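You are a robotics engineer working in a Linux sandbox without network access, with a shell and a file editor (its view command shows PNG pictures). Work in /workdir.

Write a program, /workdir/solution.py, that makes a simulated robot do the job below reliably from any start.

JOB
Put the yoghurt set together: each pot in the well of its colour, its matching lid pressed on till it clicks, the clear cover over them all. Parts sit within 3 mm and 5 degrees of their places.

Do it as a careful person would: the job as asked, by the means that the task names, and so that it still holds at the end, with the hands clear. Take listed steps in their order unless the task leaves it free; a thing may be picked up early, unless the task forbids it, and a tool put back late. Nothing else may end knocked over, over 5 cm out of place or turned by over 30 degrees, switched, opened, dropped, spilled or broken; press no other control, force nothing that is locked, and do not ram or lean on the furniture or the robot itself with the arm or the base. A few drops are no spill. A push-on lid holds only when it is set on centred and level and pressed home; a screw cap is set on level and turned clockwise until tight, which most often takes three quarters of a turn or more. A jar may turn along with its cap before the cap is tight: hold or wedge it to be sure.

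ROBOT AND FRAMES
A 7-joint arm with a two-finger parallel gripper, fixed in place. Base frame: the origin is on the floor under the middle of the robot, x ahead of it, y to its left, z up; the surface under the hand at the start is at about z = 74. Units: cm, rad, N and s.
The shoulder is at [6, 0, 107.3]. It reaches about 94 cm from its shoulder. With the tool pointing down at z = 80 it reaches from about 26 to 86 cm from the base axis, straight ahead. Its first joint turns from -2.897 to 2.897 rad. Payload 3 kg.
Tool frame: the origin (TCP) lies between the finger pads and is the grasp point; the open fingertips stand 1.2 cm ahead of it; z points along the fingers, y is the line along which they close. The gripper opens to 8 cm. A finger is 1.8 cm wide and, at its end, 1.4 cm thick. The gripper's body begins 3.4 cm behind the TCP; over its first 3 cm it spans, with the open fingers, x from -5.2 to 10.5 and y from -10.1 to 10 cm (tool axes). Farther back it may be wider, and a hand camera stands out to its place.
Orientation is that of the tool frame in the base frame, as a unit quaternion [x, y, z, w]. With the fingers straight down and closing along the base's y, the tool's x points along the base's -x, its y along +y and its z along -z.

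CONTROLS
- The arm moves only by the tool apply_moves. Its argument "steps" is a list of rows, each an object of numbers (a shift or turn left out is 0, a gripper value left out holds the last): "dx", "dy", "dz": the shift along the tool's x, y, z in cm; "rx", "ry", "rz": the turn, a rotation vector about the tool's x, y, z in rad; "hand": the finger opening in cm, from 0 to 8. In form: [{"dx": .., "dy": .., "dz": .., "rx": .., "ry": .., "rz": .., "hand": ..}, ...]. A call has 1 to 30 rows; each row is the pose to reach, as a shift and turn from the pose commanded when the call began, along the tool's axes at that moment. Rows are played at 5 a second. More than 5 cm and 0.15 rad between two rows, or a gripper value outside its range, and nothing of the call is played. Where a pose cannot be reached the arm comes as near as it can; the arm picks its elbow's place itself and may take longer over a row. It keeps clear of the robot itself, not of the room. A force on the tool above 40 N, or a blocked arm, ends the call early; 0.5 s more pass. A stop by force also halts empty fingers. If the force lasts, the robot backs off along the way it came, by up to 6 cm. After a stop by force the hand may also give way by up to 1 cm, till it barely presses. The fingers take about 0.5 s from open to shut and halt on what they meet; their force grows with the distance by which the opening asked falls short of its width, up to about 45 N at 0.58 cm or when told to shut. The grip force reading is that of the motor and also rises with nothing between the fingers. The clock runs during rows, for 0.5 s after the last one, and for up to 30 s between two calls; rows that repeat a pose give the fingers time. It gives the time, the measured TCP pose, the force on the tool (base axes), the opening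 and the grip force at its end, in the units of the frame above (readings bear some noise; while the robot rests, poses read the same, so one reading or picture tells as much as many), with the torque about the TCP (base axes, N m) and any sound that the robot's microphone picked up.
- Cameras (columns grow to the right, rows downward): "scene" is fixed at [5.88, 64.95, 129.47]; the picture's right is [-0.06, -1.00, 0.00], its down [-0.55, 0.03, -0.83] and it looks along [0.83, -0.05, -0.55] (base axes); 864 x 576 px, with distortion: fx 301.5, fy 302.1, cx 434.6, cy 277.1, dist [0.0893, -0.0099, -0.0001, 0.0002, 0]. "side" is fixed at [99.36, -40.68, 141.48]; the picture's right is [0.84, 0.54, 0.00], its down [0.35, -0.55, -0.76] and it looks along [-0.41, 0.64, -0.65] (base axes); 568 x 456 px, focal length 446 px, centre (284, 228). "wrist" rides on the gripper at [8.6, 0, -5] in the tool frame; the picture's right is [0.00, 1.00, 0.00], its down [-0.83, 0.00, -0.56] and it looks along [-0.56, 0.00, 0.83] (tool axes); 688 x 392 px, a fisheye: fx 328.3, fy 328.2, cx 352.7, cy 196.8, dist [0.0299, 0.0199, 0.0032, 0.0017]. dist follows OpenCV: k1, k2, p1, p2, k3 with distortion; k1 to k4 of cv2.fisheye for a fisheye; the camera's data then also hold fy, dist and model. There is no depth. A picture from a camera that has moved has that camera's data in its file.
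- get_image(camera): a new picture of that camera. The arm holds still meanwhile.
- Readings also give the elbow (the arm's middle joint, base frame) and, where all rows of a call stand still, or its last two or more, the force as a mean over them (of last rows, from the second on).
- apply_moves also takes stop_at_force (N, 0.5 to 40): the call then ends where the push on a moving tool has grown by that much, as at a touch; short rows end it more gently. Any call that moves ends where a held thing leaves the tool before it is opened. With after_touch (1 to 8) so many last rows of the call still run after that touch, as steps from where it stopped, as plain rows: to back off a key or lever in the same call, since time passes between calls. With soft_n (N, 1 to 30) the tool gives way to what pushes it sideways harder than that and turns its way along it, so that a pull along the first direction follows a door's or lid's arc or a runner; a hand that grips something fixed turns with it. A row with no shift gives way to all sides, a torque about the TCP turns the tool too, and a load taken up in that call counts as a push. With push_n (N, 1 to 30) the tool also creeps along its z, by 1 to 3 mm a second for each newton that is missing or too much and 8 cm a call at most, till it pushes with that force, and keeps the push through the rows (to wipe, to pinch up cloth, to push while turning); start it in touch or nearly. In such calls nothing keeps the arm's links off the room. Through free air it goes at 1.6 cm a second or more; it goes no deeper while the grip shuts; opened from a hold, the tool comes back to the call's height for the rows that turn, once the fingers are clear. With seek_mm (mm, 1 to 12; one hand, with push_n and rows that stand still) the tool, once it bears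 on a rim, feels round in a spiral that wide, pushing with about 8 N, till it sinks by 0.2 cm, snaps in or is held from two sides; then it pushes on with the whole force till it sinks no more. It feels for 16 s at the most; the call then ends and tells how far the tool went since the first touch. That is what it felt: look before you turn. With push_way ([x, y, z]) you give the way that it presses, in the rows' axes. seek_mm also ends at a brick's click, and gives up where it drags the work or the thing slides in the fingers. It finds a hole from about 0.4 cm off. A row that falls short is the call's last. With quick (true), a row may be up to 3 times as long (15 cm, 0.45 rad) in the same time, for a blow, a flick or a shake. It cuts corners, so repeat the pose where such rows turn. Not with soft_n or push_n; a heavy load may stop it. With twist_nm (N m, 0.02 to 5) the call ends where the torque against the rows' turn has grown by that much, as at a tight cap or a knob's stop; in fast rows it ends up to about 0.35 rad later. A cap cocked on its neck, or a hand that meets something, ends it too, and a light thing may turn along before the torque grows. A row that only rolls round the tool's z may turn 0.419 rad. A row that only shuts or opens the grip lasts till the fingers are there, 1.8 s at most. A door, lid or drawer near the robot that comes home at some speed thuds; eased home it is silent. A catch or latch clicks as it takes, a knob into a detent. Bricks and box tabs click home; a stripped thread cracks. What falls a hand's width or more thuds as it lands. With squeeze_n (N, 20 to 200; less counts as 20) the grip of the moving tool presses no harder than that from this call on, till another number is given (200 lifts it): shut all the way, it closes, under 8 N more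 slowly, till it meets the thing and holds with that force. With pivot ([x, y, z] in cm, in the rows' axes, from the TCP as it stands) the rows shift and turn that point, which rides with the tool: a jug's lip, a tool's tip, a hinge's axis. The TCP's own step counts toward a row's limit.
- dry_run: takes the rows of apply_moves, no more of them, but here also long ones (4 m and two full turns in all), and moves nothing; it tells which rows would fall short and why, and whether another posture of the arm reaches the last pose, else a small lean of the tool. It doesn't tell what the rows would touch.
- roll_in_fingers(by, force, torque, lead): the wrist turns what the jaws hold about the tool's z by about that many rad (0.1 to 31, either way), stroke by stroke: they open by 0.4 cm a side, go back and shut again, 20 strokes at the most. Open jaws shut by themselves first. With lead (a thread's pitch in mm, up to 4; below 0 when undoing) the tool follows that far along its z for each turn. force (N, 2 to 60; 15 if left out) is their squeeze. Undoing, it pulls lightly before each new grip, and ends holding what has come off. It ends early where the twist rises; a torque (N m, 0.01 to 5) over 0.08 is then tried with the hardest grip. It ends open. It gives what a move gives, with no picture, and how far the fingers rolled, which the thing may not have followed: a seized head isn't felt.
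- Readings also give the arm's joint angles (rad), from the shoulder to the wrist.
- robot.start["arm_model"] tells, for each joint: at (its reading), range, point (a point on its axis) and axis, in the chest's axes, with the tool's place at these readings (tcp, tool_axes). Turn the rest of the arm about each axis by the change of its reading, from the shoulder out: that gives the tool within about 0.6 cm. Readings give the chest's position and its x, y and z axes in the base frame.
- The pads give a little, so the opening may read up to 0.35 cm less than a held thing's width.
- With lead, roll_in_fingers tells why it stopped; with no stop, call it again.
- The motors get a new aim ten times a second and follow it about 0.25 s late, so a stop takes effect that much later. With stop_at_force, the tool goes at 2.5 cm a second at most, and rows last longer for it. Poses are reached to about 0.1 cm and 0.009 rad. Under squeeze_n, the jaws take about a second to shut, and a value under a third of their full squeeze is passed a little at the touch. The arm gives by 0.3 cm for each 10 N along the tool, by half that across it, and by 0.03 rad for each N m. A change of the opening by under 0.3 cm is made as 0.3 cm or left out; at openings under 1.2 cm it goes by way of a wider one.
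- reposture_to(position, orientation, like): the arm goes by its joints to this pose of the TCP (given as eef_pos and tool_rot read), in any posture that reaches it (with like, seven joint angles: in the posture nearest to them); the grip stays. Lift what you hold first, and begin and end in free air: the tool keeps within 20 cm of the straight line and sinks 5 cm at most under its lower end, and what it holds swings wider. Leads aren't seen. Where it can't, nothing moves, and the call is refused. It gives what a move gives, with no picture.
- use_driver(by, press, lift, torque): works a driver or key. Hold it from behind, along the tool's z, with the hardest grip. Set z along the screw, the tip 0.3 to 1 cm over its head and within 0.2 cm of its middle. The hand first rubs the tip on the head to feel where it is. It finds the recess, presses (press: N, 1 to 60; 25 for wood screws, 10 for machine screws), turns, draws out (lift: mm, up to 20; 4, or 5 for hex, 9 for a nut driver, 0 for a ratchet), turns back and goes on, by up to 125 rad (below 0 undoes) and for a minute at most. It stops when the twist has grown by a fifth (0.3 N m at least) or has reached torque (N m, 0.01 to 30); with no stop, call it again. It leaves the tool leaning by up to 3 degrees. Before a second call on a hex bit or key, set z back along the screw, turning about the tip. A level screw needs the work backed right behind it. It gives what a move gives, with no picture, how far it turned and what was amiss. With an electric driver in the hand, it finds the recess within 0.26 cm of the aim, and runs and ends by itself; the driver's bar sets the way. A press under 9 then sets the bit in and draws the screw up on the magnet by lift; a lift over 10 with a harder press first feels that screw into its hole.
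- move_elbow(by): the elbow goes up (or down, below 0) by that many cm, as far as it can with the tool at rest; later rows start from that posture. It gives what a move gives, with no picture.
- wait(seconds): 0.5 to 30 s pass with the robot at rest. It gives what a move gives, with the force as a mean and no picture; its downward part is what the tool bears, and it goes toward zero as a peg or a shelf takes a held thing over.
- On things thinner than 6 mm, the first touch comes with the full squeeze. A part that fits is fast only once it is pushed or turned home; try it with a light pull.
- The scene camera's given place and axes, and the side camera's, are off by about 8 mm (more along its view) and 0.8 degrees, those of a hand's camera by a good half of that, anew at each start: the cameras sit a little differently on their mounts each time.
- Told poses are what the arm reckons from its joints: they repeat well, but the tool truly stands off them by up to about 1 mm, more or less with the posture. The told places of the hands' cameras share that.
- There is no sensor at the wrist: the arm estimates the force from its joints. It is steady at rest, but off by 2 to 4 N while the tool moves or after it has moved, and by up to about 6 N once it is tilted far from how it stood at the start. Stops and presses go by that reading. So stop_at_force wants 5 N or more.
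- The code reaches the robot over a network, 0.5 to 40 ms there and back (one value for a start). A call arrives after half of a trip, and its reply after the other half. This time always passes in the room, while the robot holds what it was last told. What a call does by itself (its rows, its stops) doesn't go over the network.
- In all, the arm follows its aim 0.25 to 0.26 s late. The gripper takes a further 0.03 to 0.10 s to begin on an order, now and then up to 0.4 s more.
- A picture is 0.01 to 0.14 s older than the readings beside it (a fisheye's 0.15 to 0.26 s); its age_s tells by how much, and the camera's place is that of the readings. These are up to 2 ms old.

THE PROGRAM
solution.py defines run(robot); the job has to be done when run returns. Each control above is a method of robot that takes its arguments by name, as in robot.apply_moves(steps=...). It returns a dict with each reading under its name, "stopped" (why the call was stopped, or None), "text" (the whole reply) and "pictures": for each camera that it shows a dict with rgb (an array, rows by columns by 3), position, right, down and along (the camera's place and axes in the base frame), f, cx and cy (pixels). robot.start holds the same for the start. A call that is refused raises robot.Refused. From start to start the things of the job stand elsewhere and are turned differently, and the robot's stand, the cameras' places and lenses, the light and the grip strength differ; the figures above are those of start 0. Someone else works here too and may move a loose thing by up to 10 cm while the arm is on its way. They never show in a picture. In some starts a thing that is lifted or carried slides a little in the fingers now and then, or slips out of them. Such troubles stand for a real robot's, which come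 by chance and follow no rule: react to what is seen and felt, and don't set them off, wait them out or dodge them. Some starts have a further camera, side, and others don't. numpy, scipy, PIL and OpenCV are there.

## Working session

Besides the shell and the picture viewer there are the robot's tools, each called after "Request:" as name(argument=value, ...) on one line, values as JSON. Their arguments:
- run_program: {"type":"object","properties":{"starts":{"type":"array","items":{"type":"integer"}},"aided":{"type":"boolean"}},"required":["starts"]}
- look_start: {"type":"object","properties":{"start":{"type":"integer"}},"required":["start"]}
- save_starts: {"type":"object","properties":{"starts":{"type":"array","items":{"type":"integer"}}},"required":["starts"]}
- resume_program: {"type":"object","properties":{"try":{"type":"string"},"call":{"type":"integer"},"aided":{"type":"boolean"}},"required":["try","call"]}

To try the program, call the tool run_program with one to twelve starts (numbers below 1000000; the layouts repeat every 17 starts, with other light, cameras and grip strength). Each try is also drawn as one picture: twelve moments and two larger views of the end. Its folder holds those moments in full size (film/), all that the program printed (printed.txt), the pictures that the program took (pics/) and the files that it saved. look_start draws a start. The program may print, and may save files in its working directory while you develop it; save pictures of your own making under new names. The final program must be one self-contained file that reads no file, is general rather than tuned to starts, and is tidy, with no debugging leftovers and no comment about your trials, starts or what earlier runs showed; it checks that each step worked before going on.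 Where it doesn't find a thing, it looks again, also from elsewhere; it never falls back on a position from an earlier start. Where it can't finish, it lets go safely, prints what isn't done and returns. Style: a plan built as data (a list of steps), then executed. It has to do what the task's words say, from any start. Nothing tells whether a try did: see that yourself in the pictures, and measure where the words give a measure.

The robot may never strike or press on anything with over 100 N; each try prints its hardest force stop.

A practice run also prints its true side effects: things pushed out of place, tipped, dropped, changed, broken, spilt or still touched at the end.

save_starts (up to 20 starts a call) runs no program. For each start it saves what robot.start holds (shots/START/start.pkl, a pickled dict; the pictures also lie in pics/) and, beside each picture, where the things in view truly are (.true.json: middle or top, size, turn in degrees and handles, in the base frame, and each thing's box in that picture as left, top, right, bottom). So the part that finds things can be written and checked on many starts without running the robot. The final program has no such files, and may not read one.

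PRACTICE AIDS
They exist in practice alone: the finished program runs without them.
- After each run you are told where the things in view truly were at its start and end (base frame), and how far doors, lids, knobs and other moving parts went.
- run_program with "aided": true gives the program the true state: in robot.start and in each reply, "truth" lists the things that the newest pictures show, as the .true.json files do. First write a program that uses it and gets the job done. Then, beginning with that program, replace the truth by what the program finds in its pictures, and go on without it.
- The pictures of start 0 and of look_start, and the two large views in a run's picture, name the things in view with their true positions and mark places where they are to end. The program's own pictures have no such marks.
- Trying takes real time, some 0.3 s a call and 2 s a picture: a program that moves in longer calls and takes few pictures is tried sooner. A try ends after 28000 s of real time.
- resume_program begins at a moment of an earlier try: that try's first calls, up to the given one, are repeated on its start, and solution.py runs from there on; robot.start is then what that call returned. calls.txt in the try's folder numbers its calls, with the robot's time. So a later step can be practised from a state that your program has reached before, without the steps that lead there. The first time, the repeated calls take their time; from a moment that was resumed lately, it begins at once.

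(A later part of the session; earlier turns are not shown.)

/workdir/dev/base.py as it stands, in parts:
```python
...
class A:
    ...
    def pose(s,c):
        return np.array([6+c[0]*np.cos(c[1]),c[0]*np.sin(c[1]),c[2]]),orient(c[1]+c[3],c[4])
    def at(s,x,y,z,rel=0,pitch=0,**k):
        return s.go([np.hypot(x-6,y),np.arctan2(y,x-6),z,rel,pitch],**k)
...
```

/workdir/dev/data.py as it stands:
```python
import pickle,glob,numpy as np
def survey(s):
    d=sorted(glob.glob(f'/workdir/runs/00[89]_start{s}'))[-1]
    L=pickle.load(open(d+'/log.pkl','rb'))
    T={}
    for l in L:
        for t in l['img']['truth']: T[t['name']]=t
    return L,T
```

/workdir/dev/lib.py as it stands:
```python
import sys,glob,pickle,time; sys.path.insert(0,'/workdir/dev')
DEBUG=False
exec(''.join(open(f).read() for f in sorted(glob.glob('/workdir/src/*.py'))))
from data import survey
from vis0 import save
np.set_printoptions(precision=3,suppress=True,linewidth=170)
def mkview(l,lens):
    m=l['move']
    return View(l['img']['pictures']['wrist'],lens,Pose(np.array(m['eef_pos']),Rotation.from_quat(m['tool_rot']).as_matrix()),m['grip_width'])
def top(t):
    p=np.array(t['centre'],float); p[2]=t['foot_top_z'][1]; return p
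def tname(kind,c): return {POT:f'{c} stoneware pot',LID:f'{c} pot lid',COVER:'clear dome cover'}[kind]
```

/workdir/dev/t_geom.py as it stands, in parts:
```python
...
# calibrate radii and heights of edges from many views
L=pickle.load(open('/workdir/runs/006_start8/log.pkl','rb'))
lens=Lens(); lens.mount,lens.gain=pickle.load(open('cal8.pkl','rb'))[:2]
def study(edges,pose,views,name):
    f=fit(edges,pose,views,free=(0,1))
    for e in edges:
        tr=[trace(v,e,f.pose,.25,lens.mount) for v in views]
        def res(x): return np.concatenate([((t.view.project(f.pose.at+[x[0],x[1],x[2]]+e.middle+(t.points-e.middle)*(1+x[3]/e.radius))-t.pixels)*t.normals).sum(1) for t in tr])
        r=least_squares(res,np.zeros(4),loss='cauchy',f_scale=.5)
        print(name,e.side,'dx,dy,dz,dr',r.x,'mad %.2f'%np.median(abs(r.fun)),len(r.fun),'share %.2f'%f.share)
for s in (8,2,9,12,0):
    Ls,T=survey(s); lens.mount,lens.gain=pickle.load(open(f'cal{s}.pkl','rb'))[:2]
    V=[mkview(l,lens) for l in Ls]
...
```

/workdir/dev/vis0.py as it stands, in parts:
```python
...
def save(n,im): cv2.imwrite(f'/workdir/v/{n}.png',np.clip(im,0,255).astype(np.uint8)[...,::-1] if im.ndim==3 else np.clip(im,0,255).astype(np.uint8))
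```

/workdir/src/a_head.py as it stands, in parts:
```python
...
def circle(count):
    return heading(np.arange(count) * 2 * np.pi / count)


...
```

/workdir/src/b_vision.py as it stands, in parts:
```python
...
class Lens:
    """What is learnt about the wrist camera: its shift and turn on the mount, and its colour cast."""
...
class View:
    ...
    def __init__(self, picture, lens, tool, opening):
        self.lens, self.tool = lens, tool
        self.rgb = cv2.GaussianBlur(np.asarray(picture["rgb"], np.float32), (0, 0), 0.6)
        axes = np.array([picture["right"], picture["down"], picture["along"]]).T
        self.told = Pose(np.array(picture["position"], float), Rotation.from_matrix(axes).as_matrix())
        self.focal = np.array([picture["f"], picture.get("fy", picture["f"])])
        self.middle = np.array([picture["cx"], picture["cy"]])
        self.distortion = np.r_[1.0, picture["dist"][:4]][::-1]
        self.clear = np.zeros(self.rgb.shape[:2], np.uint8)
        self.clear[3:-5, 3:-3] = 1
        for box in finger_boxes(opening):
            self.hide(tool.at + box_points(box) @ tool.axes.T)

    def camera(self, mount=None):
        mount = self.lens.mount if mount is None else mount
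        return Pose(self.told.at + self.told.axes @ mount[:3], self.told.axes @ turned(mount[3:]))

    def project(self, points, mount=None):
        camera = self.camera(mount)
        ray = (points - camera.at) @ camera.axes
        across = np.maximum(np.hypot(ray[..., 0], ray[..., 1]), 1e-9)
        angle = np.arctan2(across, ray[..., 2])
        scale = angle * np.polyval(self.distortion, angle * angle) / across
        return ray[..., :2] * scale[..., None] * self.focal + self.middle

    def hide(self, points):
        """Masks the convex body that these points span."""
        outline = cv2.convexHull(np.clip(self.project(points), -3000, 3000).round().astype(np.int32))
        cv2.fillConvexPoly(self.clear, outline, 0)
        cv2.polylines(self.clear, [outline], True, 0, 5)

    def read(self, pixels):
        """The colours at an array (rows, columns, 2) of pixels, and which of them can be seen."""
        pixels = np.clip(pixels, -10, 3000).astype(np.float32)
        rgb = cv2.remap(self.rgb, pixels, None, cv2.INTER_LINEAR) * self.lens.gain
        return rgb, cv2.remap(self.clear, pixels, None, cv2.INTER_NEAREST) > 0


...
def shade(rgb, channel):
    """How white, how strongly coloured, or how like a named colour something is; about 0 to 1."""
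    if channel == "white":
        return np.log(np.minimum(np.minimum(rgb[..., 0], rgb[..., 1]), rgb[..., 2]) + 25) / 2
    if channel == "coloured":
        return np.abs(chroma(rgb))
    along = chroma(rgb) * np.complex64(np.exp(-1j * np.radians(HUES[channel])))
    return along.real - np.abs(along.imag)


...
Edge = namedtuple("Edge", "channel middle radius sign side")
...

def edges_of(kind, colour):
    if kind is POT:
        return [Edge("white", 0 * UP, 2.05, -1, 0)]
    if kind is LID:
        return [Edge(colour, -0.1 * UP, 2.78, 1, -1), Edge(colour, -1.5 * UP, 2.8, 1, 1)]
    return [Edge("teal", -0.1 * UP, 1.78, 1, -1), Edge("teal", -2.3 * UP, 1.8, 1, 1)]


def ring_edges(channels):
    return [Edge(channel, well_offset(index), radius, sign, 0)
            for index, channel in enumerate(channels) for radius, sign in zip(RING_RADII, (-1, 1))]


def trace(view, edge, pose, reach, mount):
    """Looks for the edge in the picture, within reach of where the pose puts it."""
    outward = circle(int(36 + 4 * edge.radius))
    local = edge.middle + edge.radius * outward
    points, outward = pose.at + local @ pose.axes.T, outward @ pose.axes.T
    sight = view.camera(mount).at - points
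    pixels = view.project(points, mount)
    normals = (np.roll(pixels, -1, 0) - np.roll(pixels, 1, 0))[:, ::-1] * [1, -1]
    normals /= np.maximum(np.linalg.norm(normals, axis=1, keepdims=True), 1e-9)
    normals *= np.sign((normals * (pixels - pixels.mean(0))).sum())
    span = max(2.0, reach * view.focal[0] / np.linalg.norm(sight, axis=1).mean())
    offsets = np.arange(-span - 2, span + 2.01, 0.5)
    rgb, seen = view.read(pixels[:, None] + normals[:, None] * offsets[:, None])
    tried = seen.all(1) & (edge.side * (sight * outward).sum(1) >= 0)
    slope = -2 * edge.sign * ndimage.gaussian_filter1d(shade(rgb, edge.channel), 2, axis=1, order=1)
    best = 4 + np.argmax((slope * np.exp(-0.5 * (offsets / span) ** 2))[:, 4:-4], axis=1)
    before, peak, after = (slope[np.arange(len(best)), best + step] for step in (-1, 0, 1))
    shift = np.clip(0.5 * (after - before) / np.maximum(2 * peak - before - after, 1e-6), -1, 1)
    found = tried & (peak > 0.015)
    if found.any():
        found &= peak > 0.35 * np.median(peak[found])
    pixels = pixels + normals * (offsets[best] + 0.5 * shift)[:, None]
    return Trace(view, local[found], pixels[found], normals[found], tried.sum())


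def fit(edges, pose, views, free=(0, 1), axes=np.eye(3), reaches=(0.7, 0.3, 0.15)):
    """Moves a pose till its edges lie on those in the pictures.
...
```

View /workdir/v/a.png

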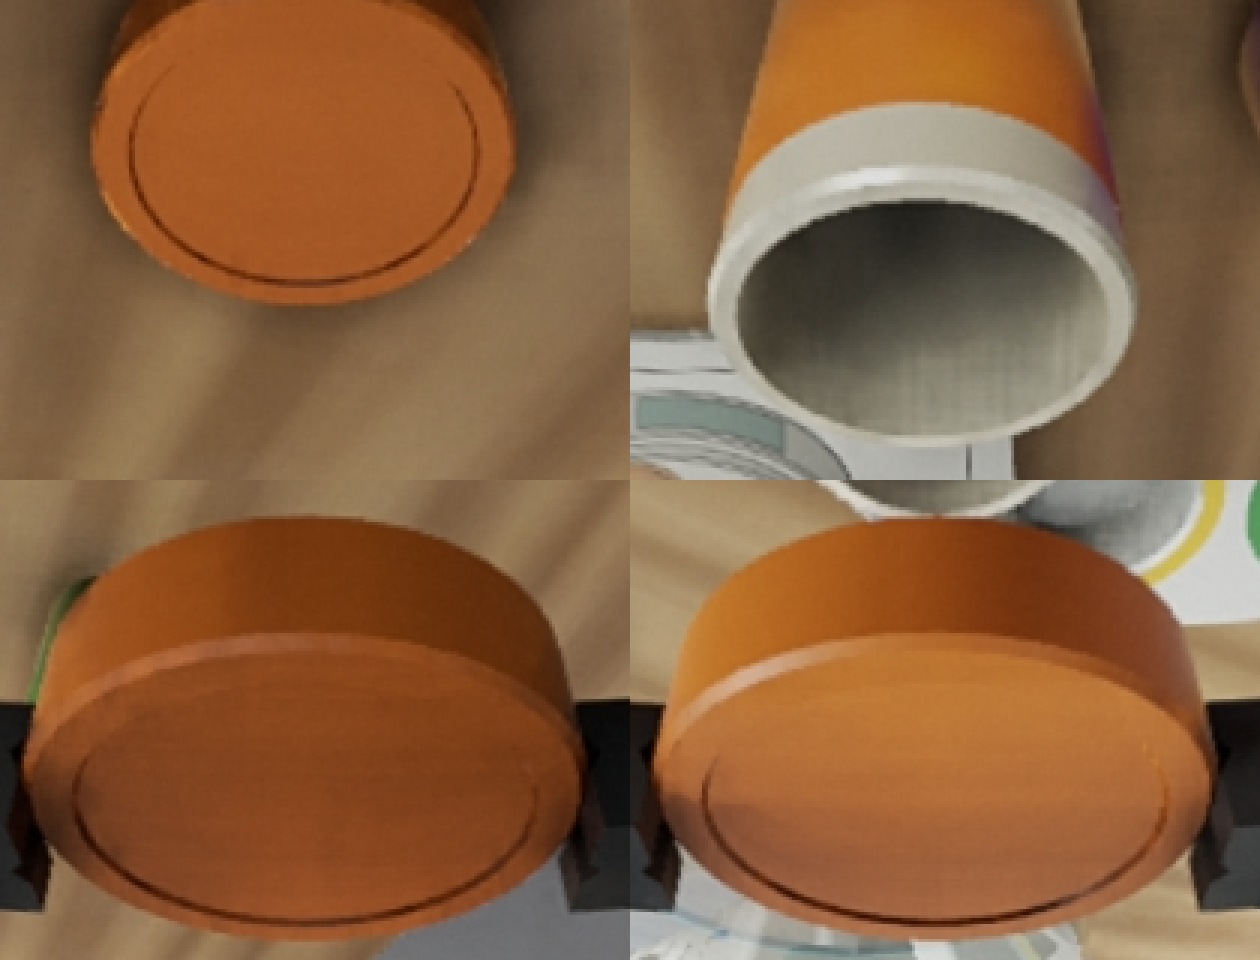

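```bash
cd /workdir; python - <<'E'
s=open('src/b_vision.py').read()
a=s.index("    offsets = np.arange(-span - 2"); b=s.index("    pixels = pixels + normals * (offsets[best]")
s=s[:a]+'''    offsets = np.arange(-span - 2, span + 2.01, 0.5)
    rgb, seen = view.read(pixels[:, None] + normals[:, None] * offsets[:, None])
    tried = seen.all(1) & (edge.side * (sight * outward).sum(1) >= 0)
    level = shade(rgb, edge.channel)
    fall = edge.sign * (level[:, :-8] - level[:, 8:])
    slope = np.linalg.norm(ndimage.gaussian_filter1d(rgb, 1.5, axis=1, order=1), axis=2)
    merit = slope[:, 4:-4] * np.clip(fall / 0.12, 0, 1) * np.exp(-0.5 * (offsets[4:-4] / span) ** 2)
    rows, best = np.arange(len(merit)), 4 + np.argmax(merit, axis=1)
    before, peak, after = (slope[rows, best + step] for step in (-1, 0, 1))
    shift = np.clip(0.5 * (after - before) / np.maximum(2 * peak - before - after, 1e-6), -1, 1)
    found = tried & (fall[rows, best - 4] > 0.03) & (peak > 1.0)
'''+s[b:]
s=s.replace('Edge("white", 0 * UP, 2.05, -1, 0)','Edge("white", 0 * UP, 2.12, -1, 0)')
open('src/b_vision.py','w').write(s)
E
cd dev; python t_geom.py
```

```text
8 pot ['red -0.01 0.00 (0.94)', 'ora -0.06 0.00 (1.00)', 'yel -0.04 0.00 (1.00)', 'gre -0.05 0.00 (0.99)', 'blu -0.07 0.00 (0.98)', 'pur -0.06 0.00 (0.97)']
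8 lid ['red -0.05 0.03 (0.95)', 'ora -0.05 0.06 (0.89)', 'yel 0.01 -0.01 (0.91)', 'gre -0.06 0.00 (0.99)', 'blu -0.04 0.00 (0.99)', 'pur -0.01 -0.01 (0.96)']
8 cover []
2 pot ['red -0.08 0.00 (0.91)', 'ora -0.09 0.00 (1.00)', 'yel -0.10 0.00 (0.94)', 'blu -0.07 0.00 (0.92)', 'pur -0.06 0.00 (0.99)']
2 lid ['red -0.00 -0.00 (0.90)', 'ora 0.02 -0.03 (0.92)', 'yel 0.06 -0.08 (0.82)', 'gre -0.05 -0.02 (0.94)', 'blu -0.01 -0.02 (0.96)', 'pur 0.01 -0.03 (0.91)']
2 cover ['cle -0.01 -0.16 (0.86)']
9 pot ['red -0.07 0.00 (0.97)', 'ora -0.08 0.00 (1.00)', 'yel -0.09 0.00 (0.98)', 'gre -0.06 0.00 (1.00)', 'blu -0.05 0.00 (1.00)', 'pur -0.06 0.00 (0.99)']
9 lid ['red -0.05 -0.02 (0.91)', 'ora -0.00 0.01 (0.99)', 'yel 0.03 -0.06 (0.89)', 'gre -0.05 -0.04 (0.93)', 'blu -0.02 -0.05 (0.99)', 'pur -0.01 -0.01 (0.99)']
9 cover ['cle -0.00 -0.22 (0.72)']
12 pot ['red -0.01 0.00 (1.00)', 'ora -0.05 0.00 (1.00)', 'yel -0.06 0.00 (1.00)', 'gre -0.04 0.00 (1.00)', 'blu -0.04 0.00 (1.00)', 'pur -0.05 0.00 (1.00)']
12 lid ['red -0.02 0.01 (0.98)', 'ora 0.06 0.02 (0.80)', 'yel 0.06 -0.05 (0.90)', 'gre -0.03 -0.02 (0.99)', 'blu -0.03 -0.02 (1.00)', 'pur -0.01 -0.00 (0.97)']
12 cover []
0 pot ['red -0.05 0.00 (1.00)', 'ora -0.10 0.00 (0.92)', 'yel -0.09 0.00 (1.00)', 'blu -0.06 0.00 (1.00)', 'pur -0.08 0.00 (0.98)']
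0 lid ['red -0.01 -0.02 (0.98)', 'ora 0.02 -0.01 (0.86)', 'yel 0.01 -0.05 (0.79)', 'gre -0.07 -0.02 (0.99)', 'blu -0.01 -0.03 (0.98)', 'pur 0.01 -0.01 (0.94)']
0 cover []
   [-0.076 -0.074  0.   ] 1.0
   [-0.057 -0.049  0.   ] 1.0
   [-0.093 -0.077  0.   ] 0.9310344827586207
redpot 0 dx,dy,dz,dr [ 0.009  0.01  -0.003  0.014] mad 0.30 115 share 0.99
   [-0.056 -0.07   0.   ] 1.0
   [-0.079 -0.07   0.   ] 1.0
   [-0.091 -0.103  0.   ] 0.8
orangepot 0 dx,dy,dz,dr [ 0.023  0.043 -0.032  0.025] mad 0.17 116 share 0.92
   [-0.028 -0.054  0.   ] 0.9361702127659575
   [-0.061 -0.05   0.   ] 0.9782608695652174
   [-0.074 -0.021  0.   ] 0.7446808510638298
redlid -1 dx,dy,dz,dr [ 0.074 -0.007 -0.066  0.009] mad 0.28 85 share 0.87
redlid 1 dx,dy,dz,dr [ 0.047  0.026 -0.061  0.016] mad 0.22 54 share 0.87
   [-0.024 -0.036  0.   ] 0.9787234042553191
   [-0.048 -0.042  0.   ] 0.9574468085106383
   [-0.054 -0.052  0.   ] 0.7021276595744681
orangelid -1 dx,dy,dz,dr [ 0.004 -0.044  0.085 -0.026] mad 0.33 84 share 0.89
orangelid 1 dx,dy,dz,dr [-0.008  0.007 -0.021 -0.   ] mad 0.26 57 share 0.89
```

```bash
cd /workdir/dev; cat > t.py <<'E'
from lib import *
L=pickle.load(open('/workdir/runs/010_start7/log.pkl','rb'))
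print([(i,l['tag']) for i,l in enumerate(L)])
lens=Lens(); lens.mount,lens.gain=pickle.load(open('cal7.pkl','rb'))[:2]
def draw(i,pose,circles,box,k=3):
    v=mkview(L[i],lens); a=cv2.resize(L[i]['img']['pictures']['wrist']['rgb'],None,fx=k,fy=k,interpolation=cv2.INTER_CUBIC)
    for r,d in circles:
        for p in v.project(pose+r*circle(24)-d*UP): cv2.circle(a,tuple(((p+.5)*k-.5).round().astype(int)),1,(255,0,0),-1)
    return a[box[0]*k:box[1]*k,box[2]*k:box[3]*k]
D=np.array([94.6,18.8,83.8]); C=[(1.8,0),(1.8,2.3),(11.35,9.8),(11.35,2.3)]
v=mkview(L[2],lens); u=v.project(D).astype(int); print(u)
a=draw(2,D,C,(max(0,u[1]-60),max(0,u[1]-60)+150,u[0]-100,u[0]+100),3)
v=mkview(L[-1],lens); D2=np.array([61,37.85,88.3]); u=v.project(D2).astype(int)
b=draw(len(L)-1,D2,C,(u[1]-75,u[1]+75,u[0]-100,u[0]+100),3)
c=draw(7,D,C,(0,392,44,644),2)
save('a',np.vstack([np.hstack([a,b]),c]))
E
python t.py
```

```text
[(0, 's'), (1, 's'), (2, 's'), (3, 'hover dome'), (4, 'hover dome'), (5, 'sc'), (6, 'around knob'), (7, 'gripped'), (8, 'lifted'), (9, 'sc'), (10, 'over'), (11, 'sc'), (12, 'on'), (13, 'done'), (14, 'top'), (15, 'top')]
[411 314]Traceback (most recent call last):
  File "/workdir/dev/t.py", line 16, in <module>
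    save('a',np.vstack([np.hstack([a,b]),c]))
                        ~~~~~~~~~^^^^^^^
    return _nx.concatenate(arrs, 1, dtype=dtype, casting=casting)
           ~~~~~~~~~~~~~~~^^^^^^^^^^^^^^^^^^^^^^^^^^^^^^^^^^^^^^^
ValueError: all the input array dimensions except for the concatenation axis must match exactly, but along dimension 0, the array at index 0 has size 414 and the array at index 1 has size 450
```

View /workdir/v/a.png

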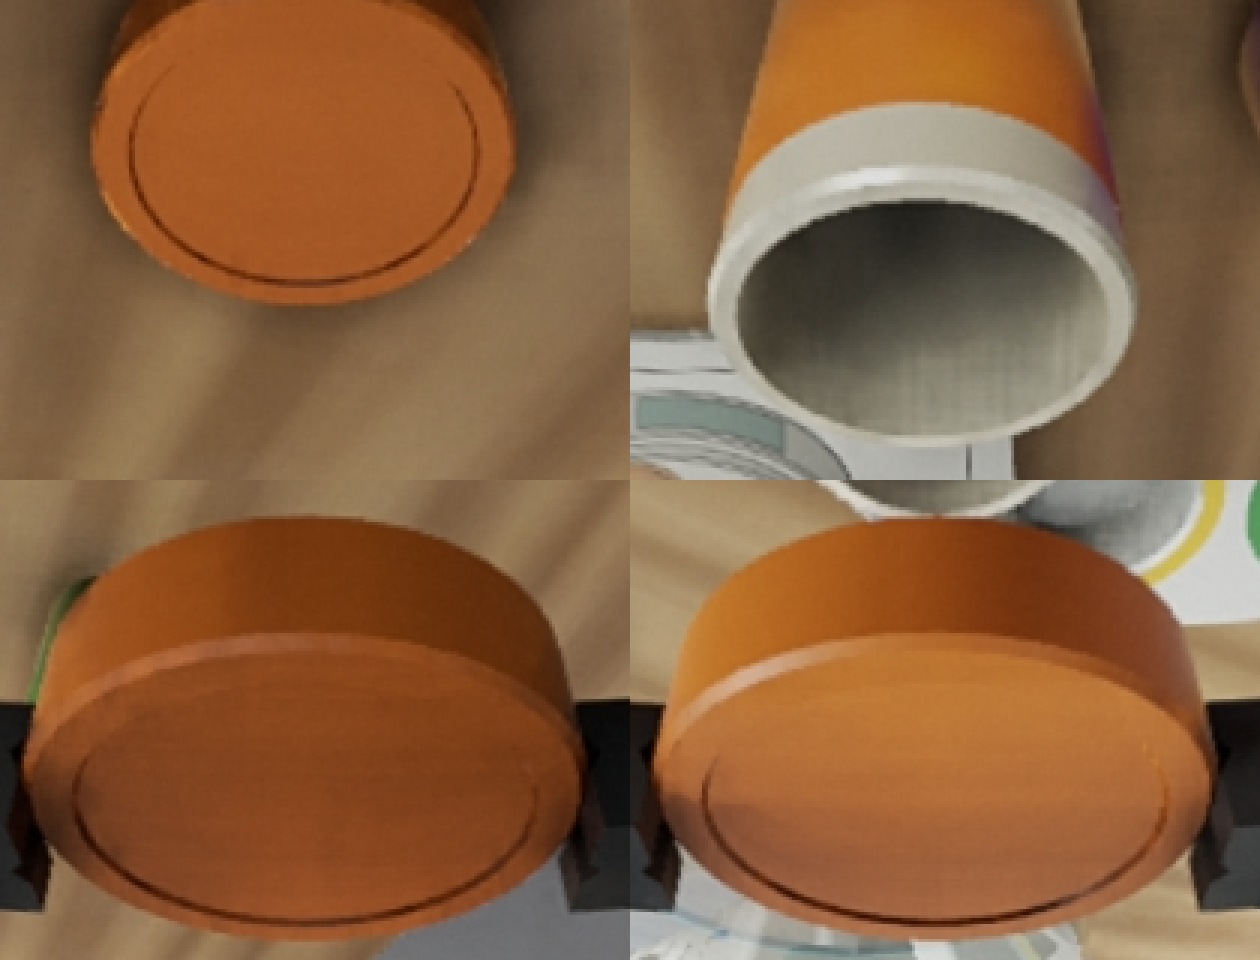

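```bash
cd /workdir/dev; sed -i 's/(max(0,u\[1\]-60),max(0,u\[1\]-60)+150,/(240,390,/; s/c=draw(7,D,C,(0,392,44,644),2)/c=draw(7,D,C,(0,392,44,644),2)[:,:1200]/' t.py; python t.py
```

```text
[(0, 's'), (1, 's'), (2, 's'), (3, 'hover dome'), (4, 'hover dome'), (5, 'sc'), (6, 'around knob'), (7, 'gripped'), (8, 'lifted'), (9, 'sc'), (10, 'over'), (11, 'sc'), (12, 'on'), (13, 'done'), (14, 'top'), (15, 'top')]
[411 314]
```

View /workdir/v/a.png

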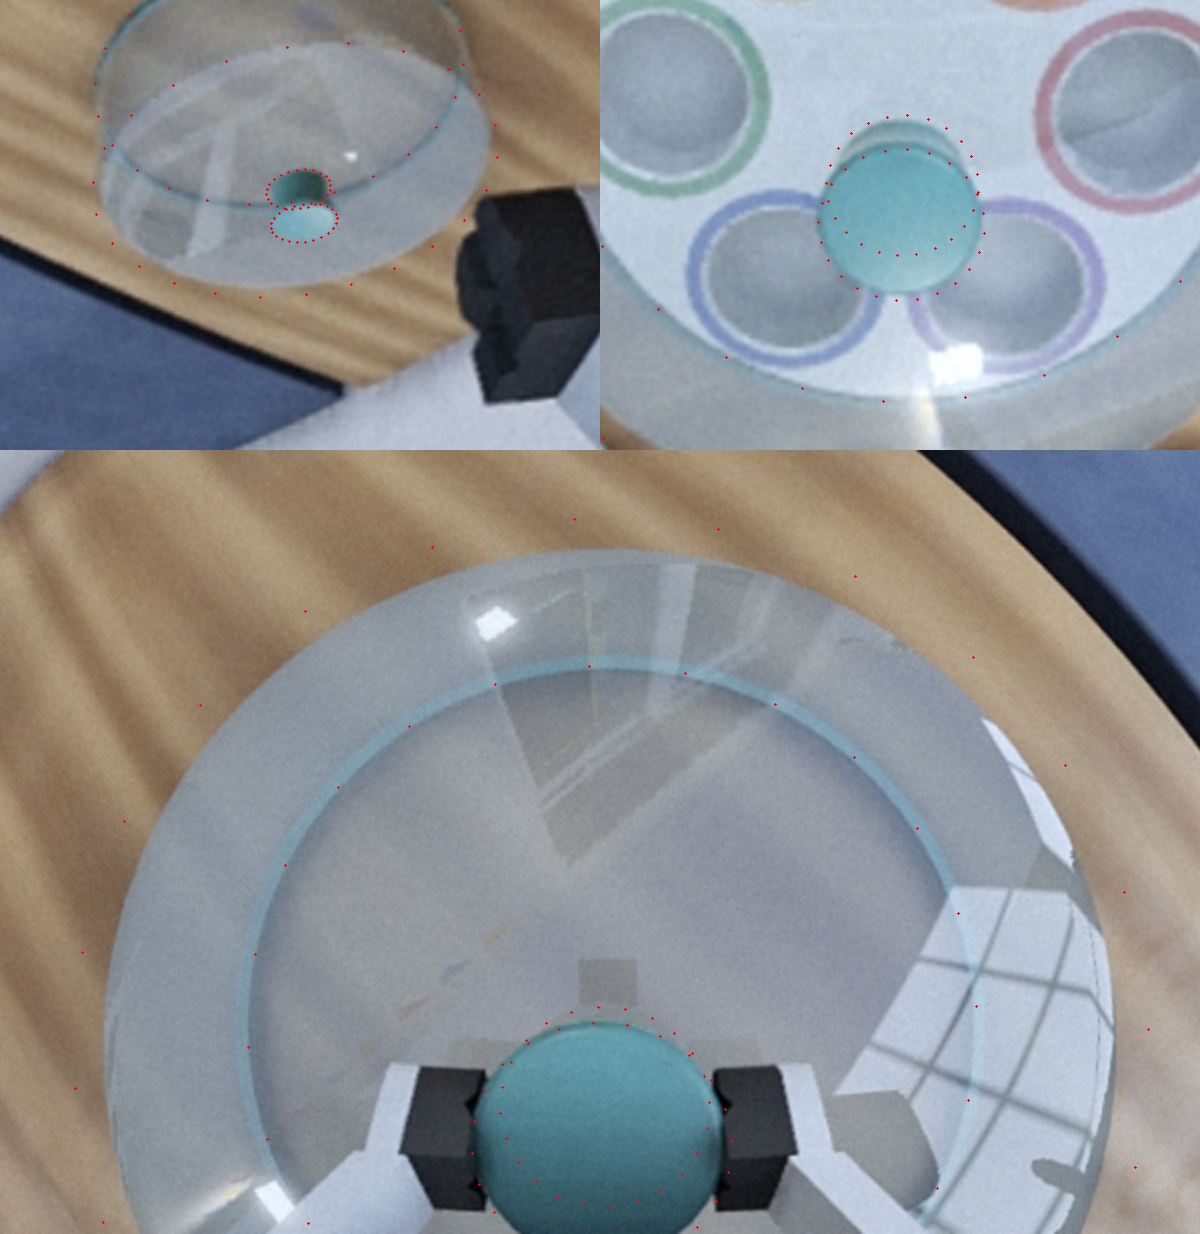

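```bash
cd /workdir/dev; cat > t.py <<'E'
from lib import *
lens=Lens()
def study(e,pose,views,name,reach=.4):
    for it in range(2):
        tr=[trace(v,e,pose,reach,lens.mount) for v in views]
        def res(x): return np.concatenate([((t.view.project(pose.at+[x[0],x[1],x[2]]+e.middle+(t.points-e.middle)*(1+x[3]/e.radius))-t.pixels)*t.normals).sum(1) for t in tr])
        r=least_squares(res,np.zeros(4),loss='cauchy',f_scale=.5)
        e=e._replace(middle=e.middle+r.x[2]*UP,radius=e.radius+r.x[3]); pose=Pose(pose.at+[r.x[0],r.x[1],0]); reach=.2
    print(name,e.sign,e.side,'xy',pose.at[:2],'z %.2f r %.2f'%(e.middle[2],e.radius),'mad %.2f'%np.median(abs(r.fun)),len(r.fun),sum(t.tried for t in tr))
for s,D,ids in ((7,[94.6,18.8,83.8],(2,3,4,6,7)),(5,[85.4,32.5,83.8],(1,2,11,12,14,15))):
    L=pickle.load(open(f'/workdir/runs/010_start{s}/log.pkl','rb')); lens.mount,lens.gain=pickle.load(open(f'cal{s}.pkl','rb'))[:2]
    V=[mkview(L[i],lens) for i in ids]; P=Pose(np.array(D))
    study(Edge('teal',-.1*UP,1.78,1,-1),P,V,'knob far')
    study(Edge('teal',-.5*UP,1.78,1,1),P,V,'knob near')
    study(Edge('teal',-9.8*UP,11.15,-1,-1),P,V,'rim inner')
    study(Edge('teal',-9.4*UP,11.35,1,-1),P,V,'rim outer')
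    study(Edge('coloured',-3.1*UP,11.3,-1,-1),P,V,'shoulder')
L=pickle.load(open('/workdir/runs/006_start8/log.pkl','rb')); lens.mount,lens.gain=pickle.load(open('cal8.pkl','rb'))[:2]
T=survey(8)[1]
for ids,c in (((20,21,22),'red'),((31,32,33),'orange')):
    V=[mkview(L[i],lens) for i in ids]; P=Pose(top(T[tname(LID,c)]))
    study(Edge(c,-.1*UP,2.75,1,-1),P,V,'lid far'); study(Edge(c,-1.5*UP,2.8,1,1),P,V,'lid near')
# in hand
for ids,kind,c in (((3,4,5,6,8),POT,'red'),((13,14,15,16,18),POT,'orange'),((23,24,25,26,28,29),LID,'red'),((34,35,36,37,39,40),LID,'orange')):
    for i in ids:
        v=mkview(L[i],lens); p=Pose(v.tool.at+(1.0 if kind is POT else 0)*UP)
        f=fit(edges_of(kind,c),p,[v],free=(0,1,2,4),axes=v.tool.axes,reaches=(.6,.3,.12,.08))
        ax=v.tool.axes.T@f.pose.axes[:,2]
        print(kind.name,L[i]['tag'],v.tool.axes.T@(f.pose.at-v.tool.at),'pitch %.3f'%np.arctan2(ax[0],-ax[2]),'%.2f'%f.share,f.count)
E
python t.py
```

```text
knob far 1 -1 xy [94.617 18.813] z -0.11 r 1.78 mad 0.19 110 110
knob near 1 1 xy [94.628 18.841] z -0.15 r 1.78 mad 0.34 54 61
rim inner -1 -1 xy [94.638 18.816] z -9.12 r 10.90 mad 0.23 233 268
rim outer 1 -1 xy [94.644 18.841] z -9.22 r 11.38 mad 0.36 245 275
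shoulder -1 -1 xy [94.622 18.807] z -2.77 r 10.86 mad 0.26 260 260
knob far 1 -1 xy [85.428 32.443] z -0.09 r 1.77 mad 0.26 108 108
knob near 1 1 xy [85.448 32.456] z -0.26 r 1.75 mad 0.61 72 83
rim inner -1 -1 xy [85.452 32.417] z -9.28 r 10.98 mad 0.37 272 316
rim outer 1 -1 xy [85.454 32.441] z -9.31 r 11.44 mad 0.49 297 320
shoulder -1 -1 xy [85.437 32.428] z -2.80 r 10.90 mad 0.36 287 287
lid far 1 -1 xy [59.087  9.052] z -0.12 r 2.77 mad 0.29 84 84
lid near 1 1 xy [59.104  9.085] z -1.56 r 2.83 mad 0.23 56 56
lid far 1 -1 xy [14.059 45.911] z -0.02 r 2.76 mad 0.36 84 84
lid near 1 1 xy [14.046 45.955] z -1.52 r 2.79 mad 0.30 57 57
pot gripped [ 0.14   0.034 -1.027] pitch 0.001 1.00 17
pot lifted [ 0.153  0.057 -1.039] pitch 0.001 1.00 20
pot over well [-0.123  0.052 -0.79 ] pitch -0.042 0.78 14
pot over well2 [ 0.176  0.086 -1.098] pitch 0.002 0.88 15
pot in well [ 0.157  0.033 -1.087] pitch 0.006 0.87 13
pot gripped [-0.31   0.07  -0.588] pitch -0.061 0.59 16
pot lifted [-0.316  0.043 -0.586] pitch -0.064 0.70 19
pot over well [ 0.885  0.056 -1.755] pitch 0.121 0.00 0
pot over well2 [ 0.955  0.062 -1.834] pitch 0.134 0.00 0
pot in well [-0.914  0.044 -0.058] pitch -0.152 0.44 19
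lid gripped [-0.056  0.049  0.15 ] pitch -0.027 0.81 29
lid lifted [-0.036  0.034  0.07 ] pitch 0.012 1.00 36
lid over well [-0.042  0.053  0.043] pitch 0.016 1.00 37
lid over well2 [0.008 0.045 0.014] pitch 0.012 0.97 35
lid on pot [0.009 0.025 0.057] pitch 0.015 0.76 28
lid pressed [-0.005  0.059  0.009] pitch 0.020 0.75 27
lid gripped [ 0.275  0.038 -0.086] pitch 0.011 1.00 36
lid lifted [ 0.251  0.035 -0.038] pitch 0.012 1.00 36
lid over well [ 0.246  0.055 -0.05 ] pitch 0.011 1.00 35
lid over well2 [0.157 0.016 0.158] pitch -0.020 0.75 27
lid on pot [ 0.356  0.014 -0.02 ] pitch 0.149 0.94 30
lid pressed [0.142 0.036 0.079] pitch -0.022 0.54 20
```

```bash
cd /workdir; python - <<'E'
s=open('src/b_vision.py').read()
s=s.replace('''    outward = circle(int(36 + 4 * edge.radius))
    local =''','''    camera = view.camera(mount).at
    scale = view.focal[0] / np.linalg.norm(camera - pose.at - pose.axes @ edge.middle)  # pixels per cm
    outward = circle(int(np.clip(1.6 * edge.radius * scale, 32, 160)))
    local =''')
s=s.replace("    sight = view.camera(mount).at - points\n","")
s=s.replace("span = max(2.0, reach * view.focal[0] / np.linalg.norm(sight, axis=1).mean())","span = max(2.0, reach * scale)")
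s=s.replace("(sight * outward)","((camera - points) * outward)")
a=s.index("def edges_of"); b=s.index("def ring_edges")
s=s[:a]+'''def edges_of(kind, colour):
    if kind is POT:  # the mouth, the collar's lower edge and the foot
        return [Edge("white", 0 * UP, 2.14, -1, 0), Edge("coloured", -1.5 * UP, 2.5, -1, 1),
                Edge(colour or "coloured", -6.9 * UP, 2.3, 1, 1)]
    if kind is LID:  # the outline
        return [Edge(colour, -0.07 * UP, 2.76, 1, -1), Edge(colour, -1.5 * UP, 2.8, 1, 1)]
    return [Edge("teal", -0.12 * UP, 1.78, 1, 0),  # the knob's head, the shoulder and the band at the foot
            Edge("coloured", -2.8 * UP, 10.88, -1, -1),
            Edge("teal", -9.2 * UP, 10.94, -1, -1), Edge("teal", -9.25 * UP, 11.4, 1, -1)]


'''+s[b:]
open('src/b_vision.py','w').write(s)
E
cd dev; cat > t.py <<'E'
from lib import *
lens=Lens()
def study(e,pose,views,name,reach=.4,xy=1):
    for it in range(2):
        tr=[trace(v,e,pose,reach,lens.mount) for v in views]
        def res(x): return np.concatenate([((t.view.project(pose.at+[x[0]*xy,x[1]*xy,x[2]]+e.middle+(t.points-e.middle)*(1+x[3]/e.radius))-t.pixels)*t.normals).sum(1) for t in tr])
        r=least_squares(res,np.zeros(4),loss='cauchy',f_scale=.5)
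        e=e._replace(middle=e.middle+r.x[2]*UP,radius=e.radius+r.x[3]); pose=Pose(pose.at+[r.x[0]*xy,r.x[1]*xy,0]); reach=.2
    print(name,e.sign,e.side,'xy',pose.at[:2],'z %.2f r %.2f'%(e.middle[2],e.radius),'mad %.2f'%np.median(abs(r.fun)),len(r.fun),sum(t.tried for t in tr))
    return pose
L=pickle.load(open('/workdir/runs/006_start8/log.pkl','rb')); lens.mount,lens.gain=pickle.load(open('cal8.pkl','rb'))[:2]
T=survey(8)[1]
for ids,c in (((0,1,2),'red'),((10,11,12),'orange')):
    V=[mkview(L[i],lens) for i in ids]; P=Pose(top(T[tname(POT,c)]))
    for k,e in enumerate(edges_of(POT,c)): P=study(e,P,V,'pot',xy=k==0)
for ids,kind,c in (((3,4,5,6,8),POT,'red'),((13,14,15,16,18),POT,'orange'),((23,24,25,26,28,29),LID,'red'),((34,35,36,37,39,40),LID,'orange')):
    for i in ids:
        v=mkview(L[i],lens); p=Pose(v.tool.at+(1.0 if kind is POT else 0)*UP)
        f=fit(edges_of(kind,c),p,[v],free=(0,1,2,4),axes=v.tool.axes,reaches=(.5,.25,.12,.08))
        ax=v.tool.axes.T@f.pose.axes[:,2]
        print(kind.name,L[i]['tag'],v.tool.axes.T@(f.pose.at-v.tool.at),'pitch %.3f'%np.arctan2(ax[0],-ax[2]),'%.2f'%f.share,f.count)
E
python t.py
```

```text
pot -1 0 xy [41.349 22.452] z -0.01 r 2.14 mad 0.28 246 246
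pot -1 1 xy [41.349 22.452] z -1.23 r 2.44 mad 0.24 125 125
pot 1 1 xy [41.349 22.452] z -6.70 r 2.49 mad 0.27 79 96
pot -1 0 xy [45.856 55.47 ] z -0.04 r 2.15 mad 0.19 245 245
pot -1 1 xy [45.856 55.47 ] z -1.26 r 2.45 mad 0.14 125 125
pot 1 1 xy [45.856 55.47 ] z -6.77 r 2.49 mad 0.23 57 94
pot gripped [-2.139  0.01   0.928] pitch -0.242 0.56 92
pot lifted [-2.105  0.032  0.893] pitch -0.239 0.60 99
pot over well [-2.178  0.067  0.947] pitch -0.247 0.59 98
pot over well2 [-2.125  0.079  0.867] pitch -0.242 0.61 101
pot in well [-2.119  0.014  0.797] pitch -0.205 0.44 73
pot gripped [-2.265  0.047  1.042] pitch -0.244 0.60 98
pot lifted [-2.121 -0.018  0.891] pitch -0.229 0.66 110
pot over well [-2.296  0.005  1.047] pitch -0.254 0.56 92
pot over well2 [-2.243  0.025  0.988] pitch -0.252 0.53 87
pot in well [-2.068  0.038  0.693] pitch -0.166 0.51 85
lid gripped [-0.067  0.054  0.167] pitch -0.032 0.78 81
lid lifted [-0.043  0.035  0.081] pitch 0.008 0.99 103
lid over well [-0.05   0.054  0.059] pitch 0.013 1.00 104
lid over well2 [-0.004  0.043  0.032] pitch 0.010 0.98 103
lid on pot [0.007 0.029 0.071] pitch 0.013 0.76 79
lid pressed [-0.012  0.057  0.018] pitch 0.015 0.76 79
lid gripped [ 0.266  0.04  -0.073] pitch 0.007 1.00 105
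lid lifted [ 0.234  0.035 -0.017] pitch 0.011 1.00 106
lid over well [ 0.227  0.052 -0.027] pitch 0.010 1.00 106
lid over well2 [0.248 0.023 0.021] pitch 0.012 0.96 102
lid on pot [ 0.347  0.016 -0.011] pitch 0.146 0.96 89
lid pressed [0.131 0.036 0.098] pitch -0.025 0.59 63
```

```bash
cd /workdir; python - <<'E'
s=open('src/b_vision.py').read()
s=s.replace('Edge("coloured", -1.5 * UP, 2.5, -1, 1)','Edge("coloured", -1.22 * UP, 2.47, -1, 1)').replace('-6.9 * UP, 2.3, 1, 1)','-6.73 * UP, 2.49, 1, 1)')
s=s.replace('''    tried = seen.all(1) & (edge.side * ((camera - points) * outward).sum(1) >= 0)
''','''    seen = seen[:, :-8] & seen[:, 8:]
    tried = seen[:, seen.shape[1] // 2] & (edge.side * ((camera - points) * outward).sum(1) >= 0)
''').replace("    fall = edge.sign * (level[:, :-8] - level[:, 8:])\n","    fall = edge.sign * (level[:, :-8] - level[:, 8:]) * seen\n")
s=s.replace("cv2.polylines(self.clear, [outline], True, 0, 5)","cv2.polylines(self.clear, [outline], True, 0, 3)").replace("self.clear[3:-5, 3:-3] = 1","self.clear[2:-2, 2:-2] = 1")
open('src/b_vision.py','w').write(s)
E
cd dev; python t.py | tail -22
```

```text
pot gripped [ 0.008  0.019 -0.971] pitch -0.001 0.93 125
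pot lifted [ 0.016  0.044 -0.98 ] pitch -0.001 0.96 129
pot over well [-0.167  0.053 -0.828] pitch -0.015 0.73 106
pot over well2 [-0.168  0.068 -0.853] pitch -0.017 0.83 118
pot in well [-0.048  0.031 -0.997] pitch 0.022 0.68 90
pot gripped [-0.105  0.042 -0.871] pitch -0.003 0.82 117
pot lifted [-0.107  0.01  -0.876] pitch -0.003 0.86 119
pot over well [-0.08   0.03  -0.927] pitch -0.004 0.89 127
pot over well2 [-0.115  0.036 -0.912] pitch -0.002 0.90 128
pot in well [-0.14   0.058 -0.915] pitch 0.017 0.77 110
lid gripped [-0.06   0.054  0.16 ] pitch -0.032 0.77 82
lid lifted [-0.044  0.035  0.083] pitch 0.008 0.99 105
lid over well [-0.051  0.054  0.061] pitch 0.014 1.00 106
lid over well2 [-0.005  0.043  0.034] pitch 0.010 0.98 104
lid on pot [0.007 0.029 0.073] pitch 0.014 0.76 81
lid pressed [-0.014  0.058  0.02 ] pitch 0.015 0.76 81
lid gripped [ 0.262  0.04  -0.069] pitch 0.008 1.00 108
lid lifted [ 0.232  0.036 -0.014] pitch 0.011 1.00 109
lid over well [ 0.227  0.053 -0.026] pitch 0.010 1.00 107
lid over well2 [0.148 0.015 0.172] pitch -0.025 0.74 79
lid on pot [ 0.345  0.017 -0.007] pitch 0.147 0.96 102
lid pressed [0.131 0.036 0.098] pitch -0.025 0.59 64
```

```bash
cd /workdir/dev; cat >> lib.py <<'E'
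def overlay(v,edges,pose,box=None,k=3,reach=.1):
    a=cv2.resize(np.clip(v.rgb,0,255).astype(np.uint8),None,fx=k,fy=k,interpolation=cv2.INTER_CUBIC)
    a[cv2.resize(v.clear,None,fx=k,fy=k,interpolation=cv2.INTER_NEAREST)==0]//=2
    px=lambda p:tuple(((p+.5)*k-.5).round().astype(int))
    for e in edges:
        t=trace(v,e,pose,reach,v.lens.mount)
        if not len(t.points): continue
        q=v.project(pose.at+t.points@pose.axes.T); m=((q-t.pixels)*t.normals).sum(1)
        for p,p2,d in zip(t.pixels,q,m):
            cv2.circle(a,px(p),1,(0,255,0) if abs(d)<1.2 else (255,0,255),-1); cv2.line(a,px(p),px(p+(p2-p)*5),(0,0,255))
    return a if box is None else a[box[0]*k:box[1]*k,box[2]*k:box[3]*k]
E
cat > t2.py <<'E'
from lib import *
lens=Lens()
L=pickle.load(open('/workdir/runs/006_start8/log.pkl','rb')); lens.mount,lens.gain=pickle.load(open('cal8.pkl','rb'))[:2]
ims=[]
for i,kind,c in ((5,POT,'red'),(13,POT,'orange'),(23,LID,'red'),(37,LID,'orange')):
    v=mkview(L[i],lens); p=Pose(v.tool.at+(1.0 if kind is POT else 0)*UP)
    f=fit(edges_of(kind,c),p,[v],free=(0,1,2,4),axes=v.tool.axes,reaches=(.5,.25,.12,.08))
    ims.append(overlay(v,edges_of(kind,c),f.pose,(160 if kind is POT else 220,392,245,460)))
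save('a',np.vstack([np.hstack(ims[:2]),np.hstack(ims[2:])]))
E
python t2.py
```

```text
(no output)
```

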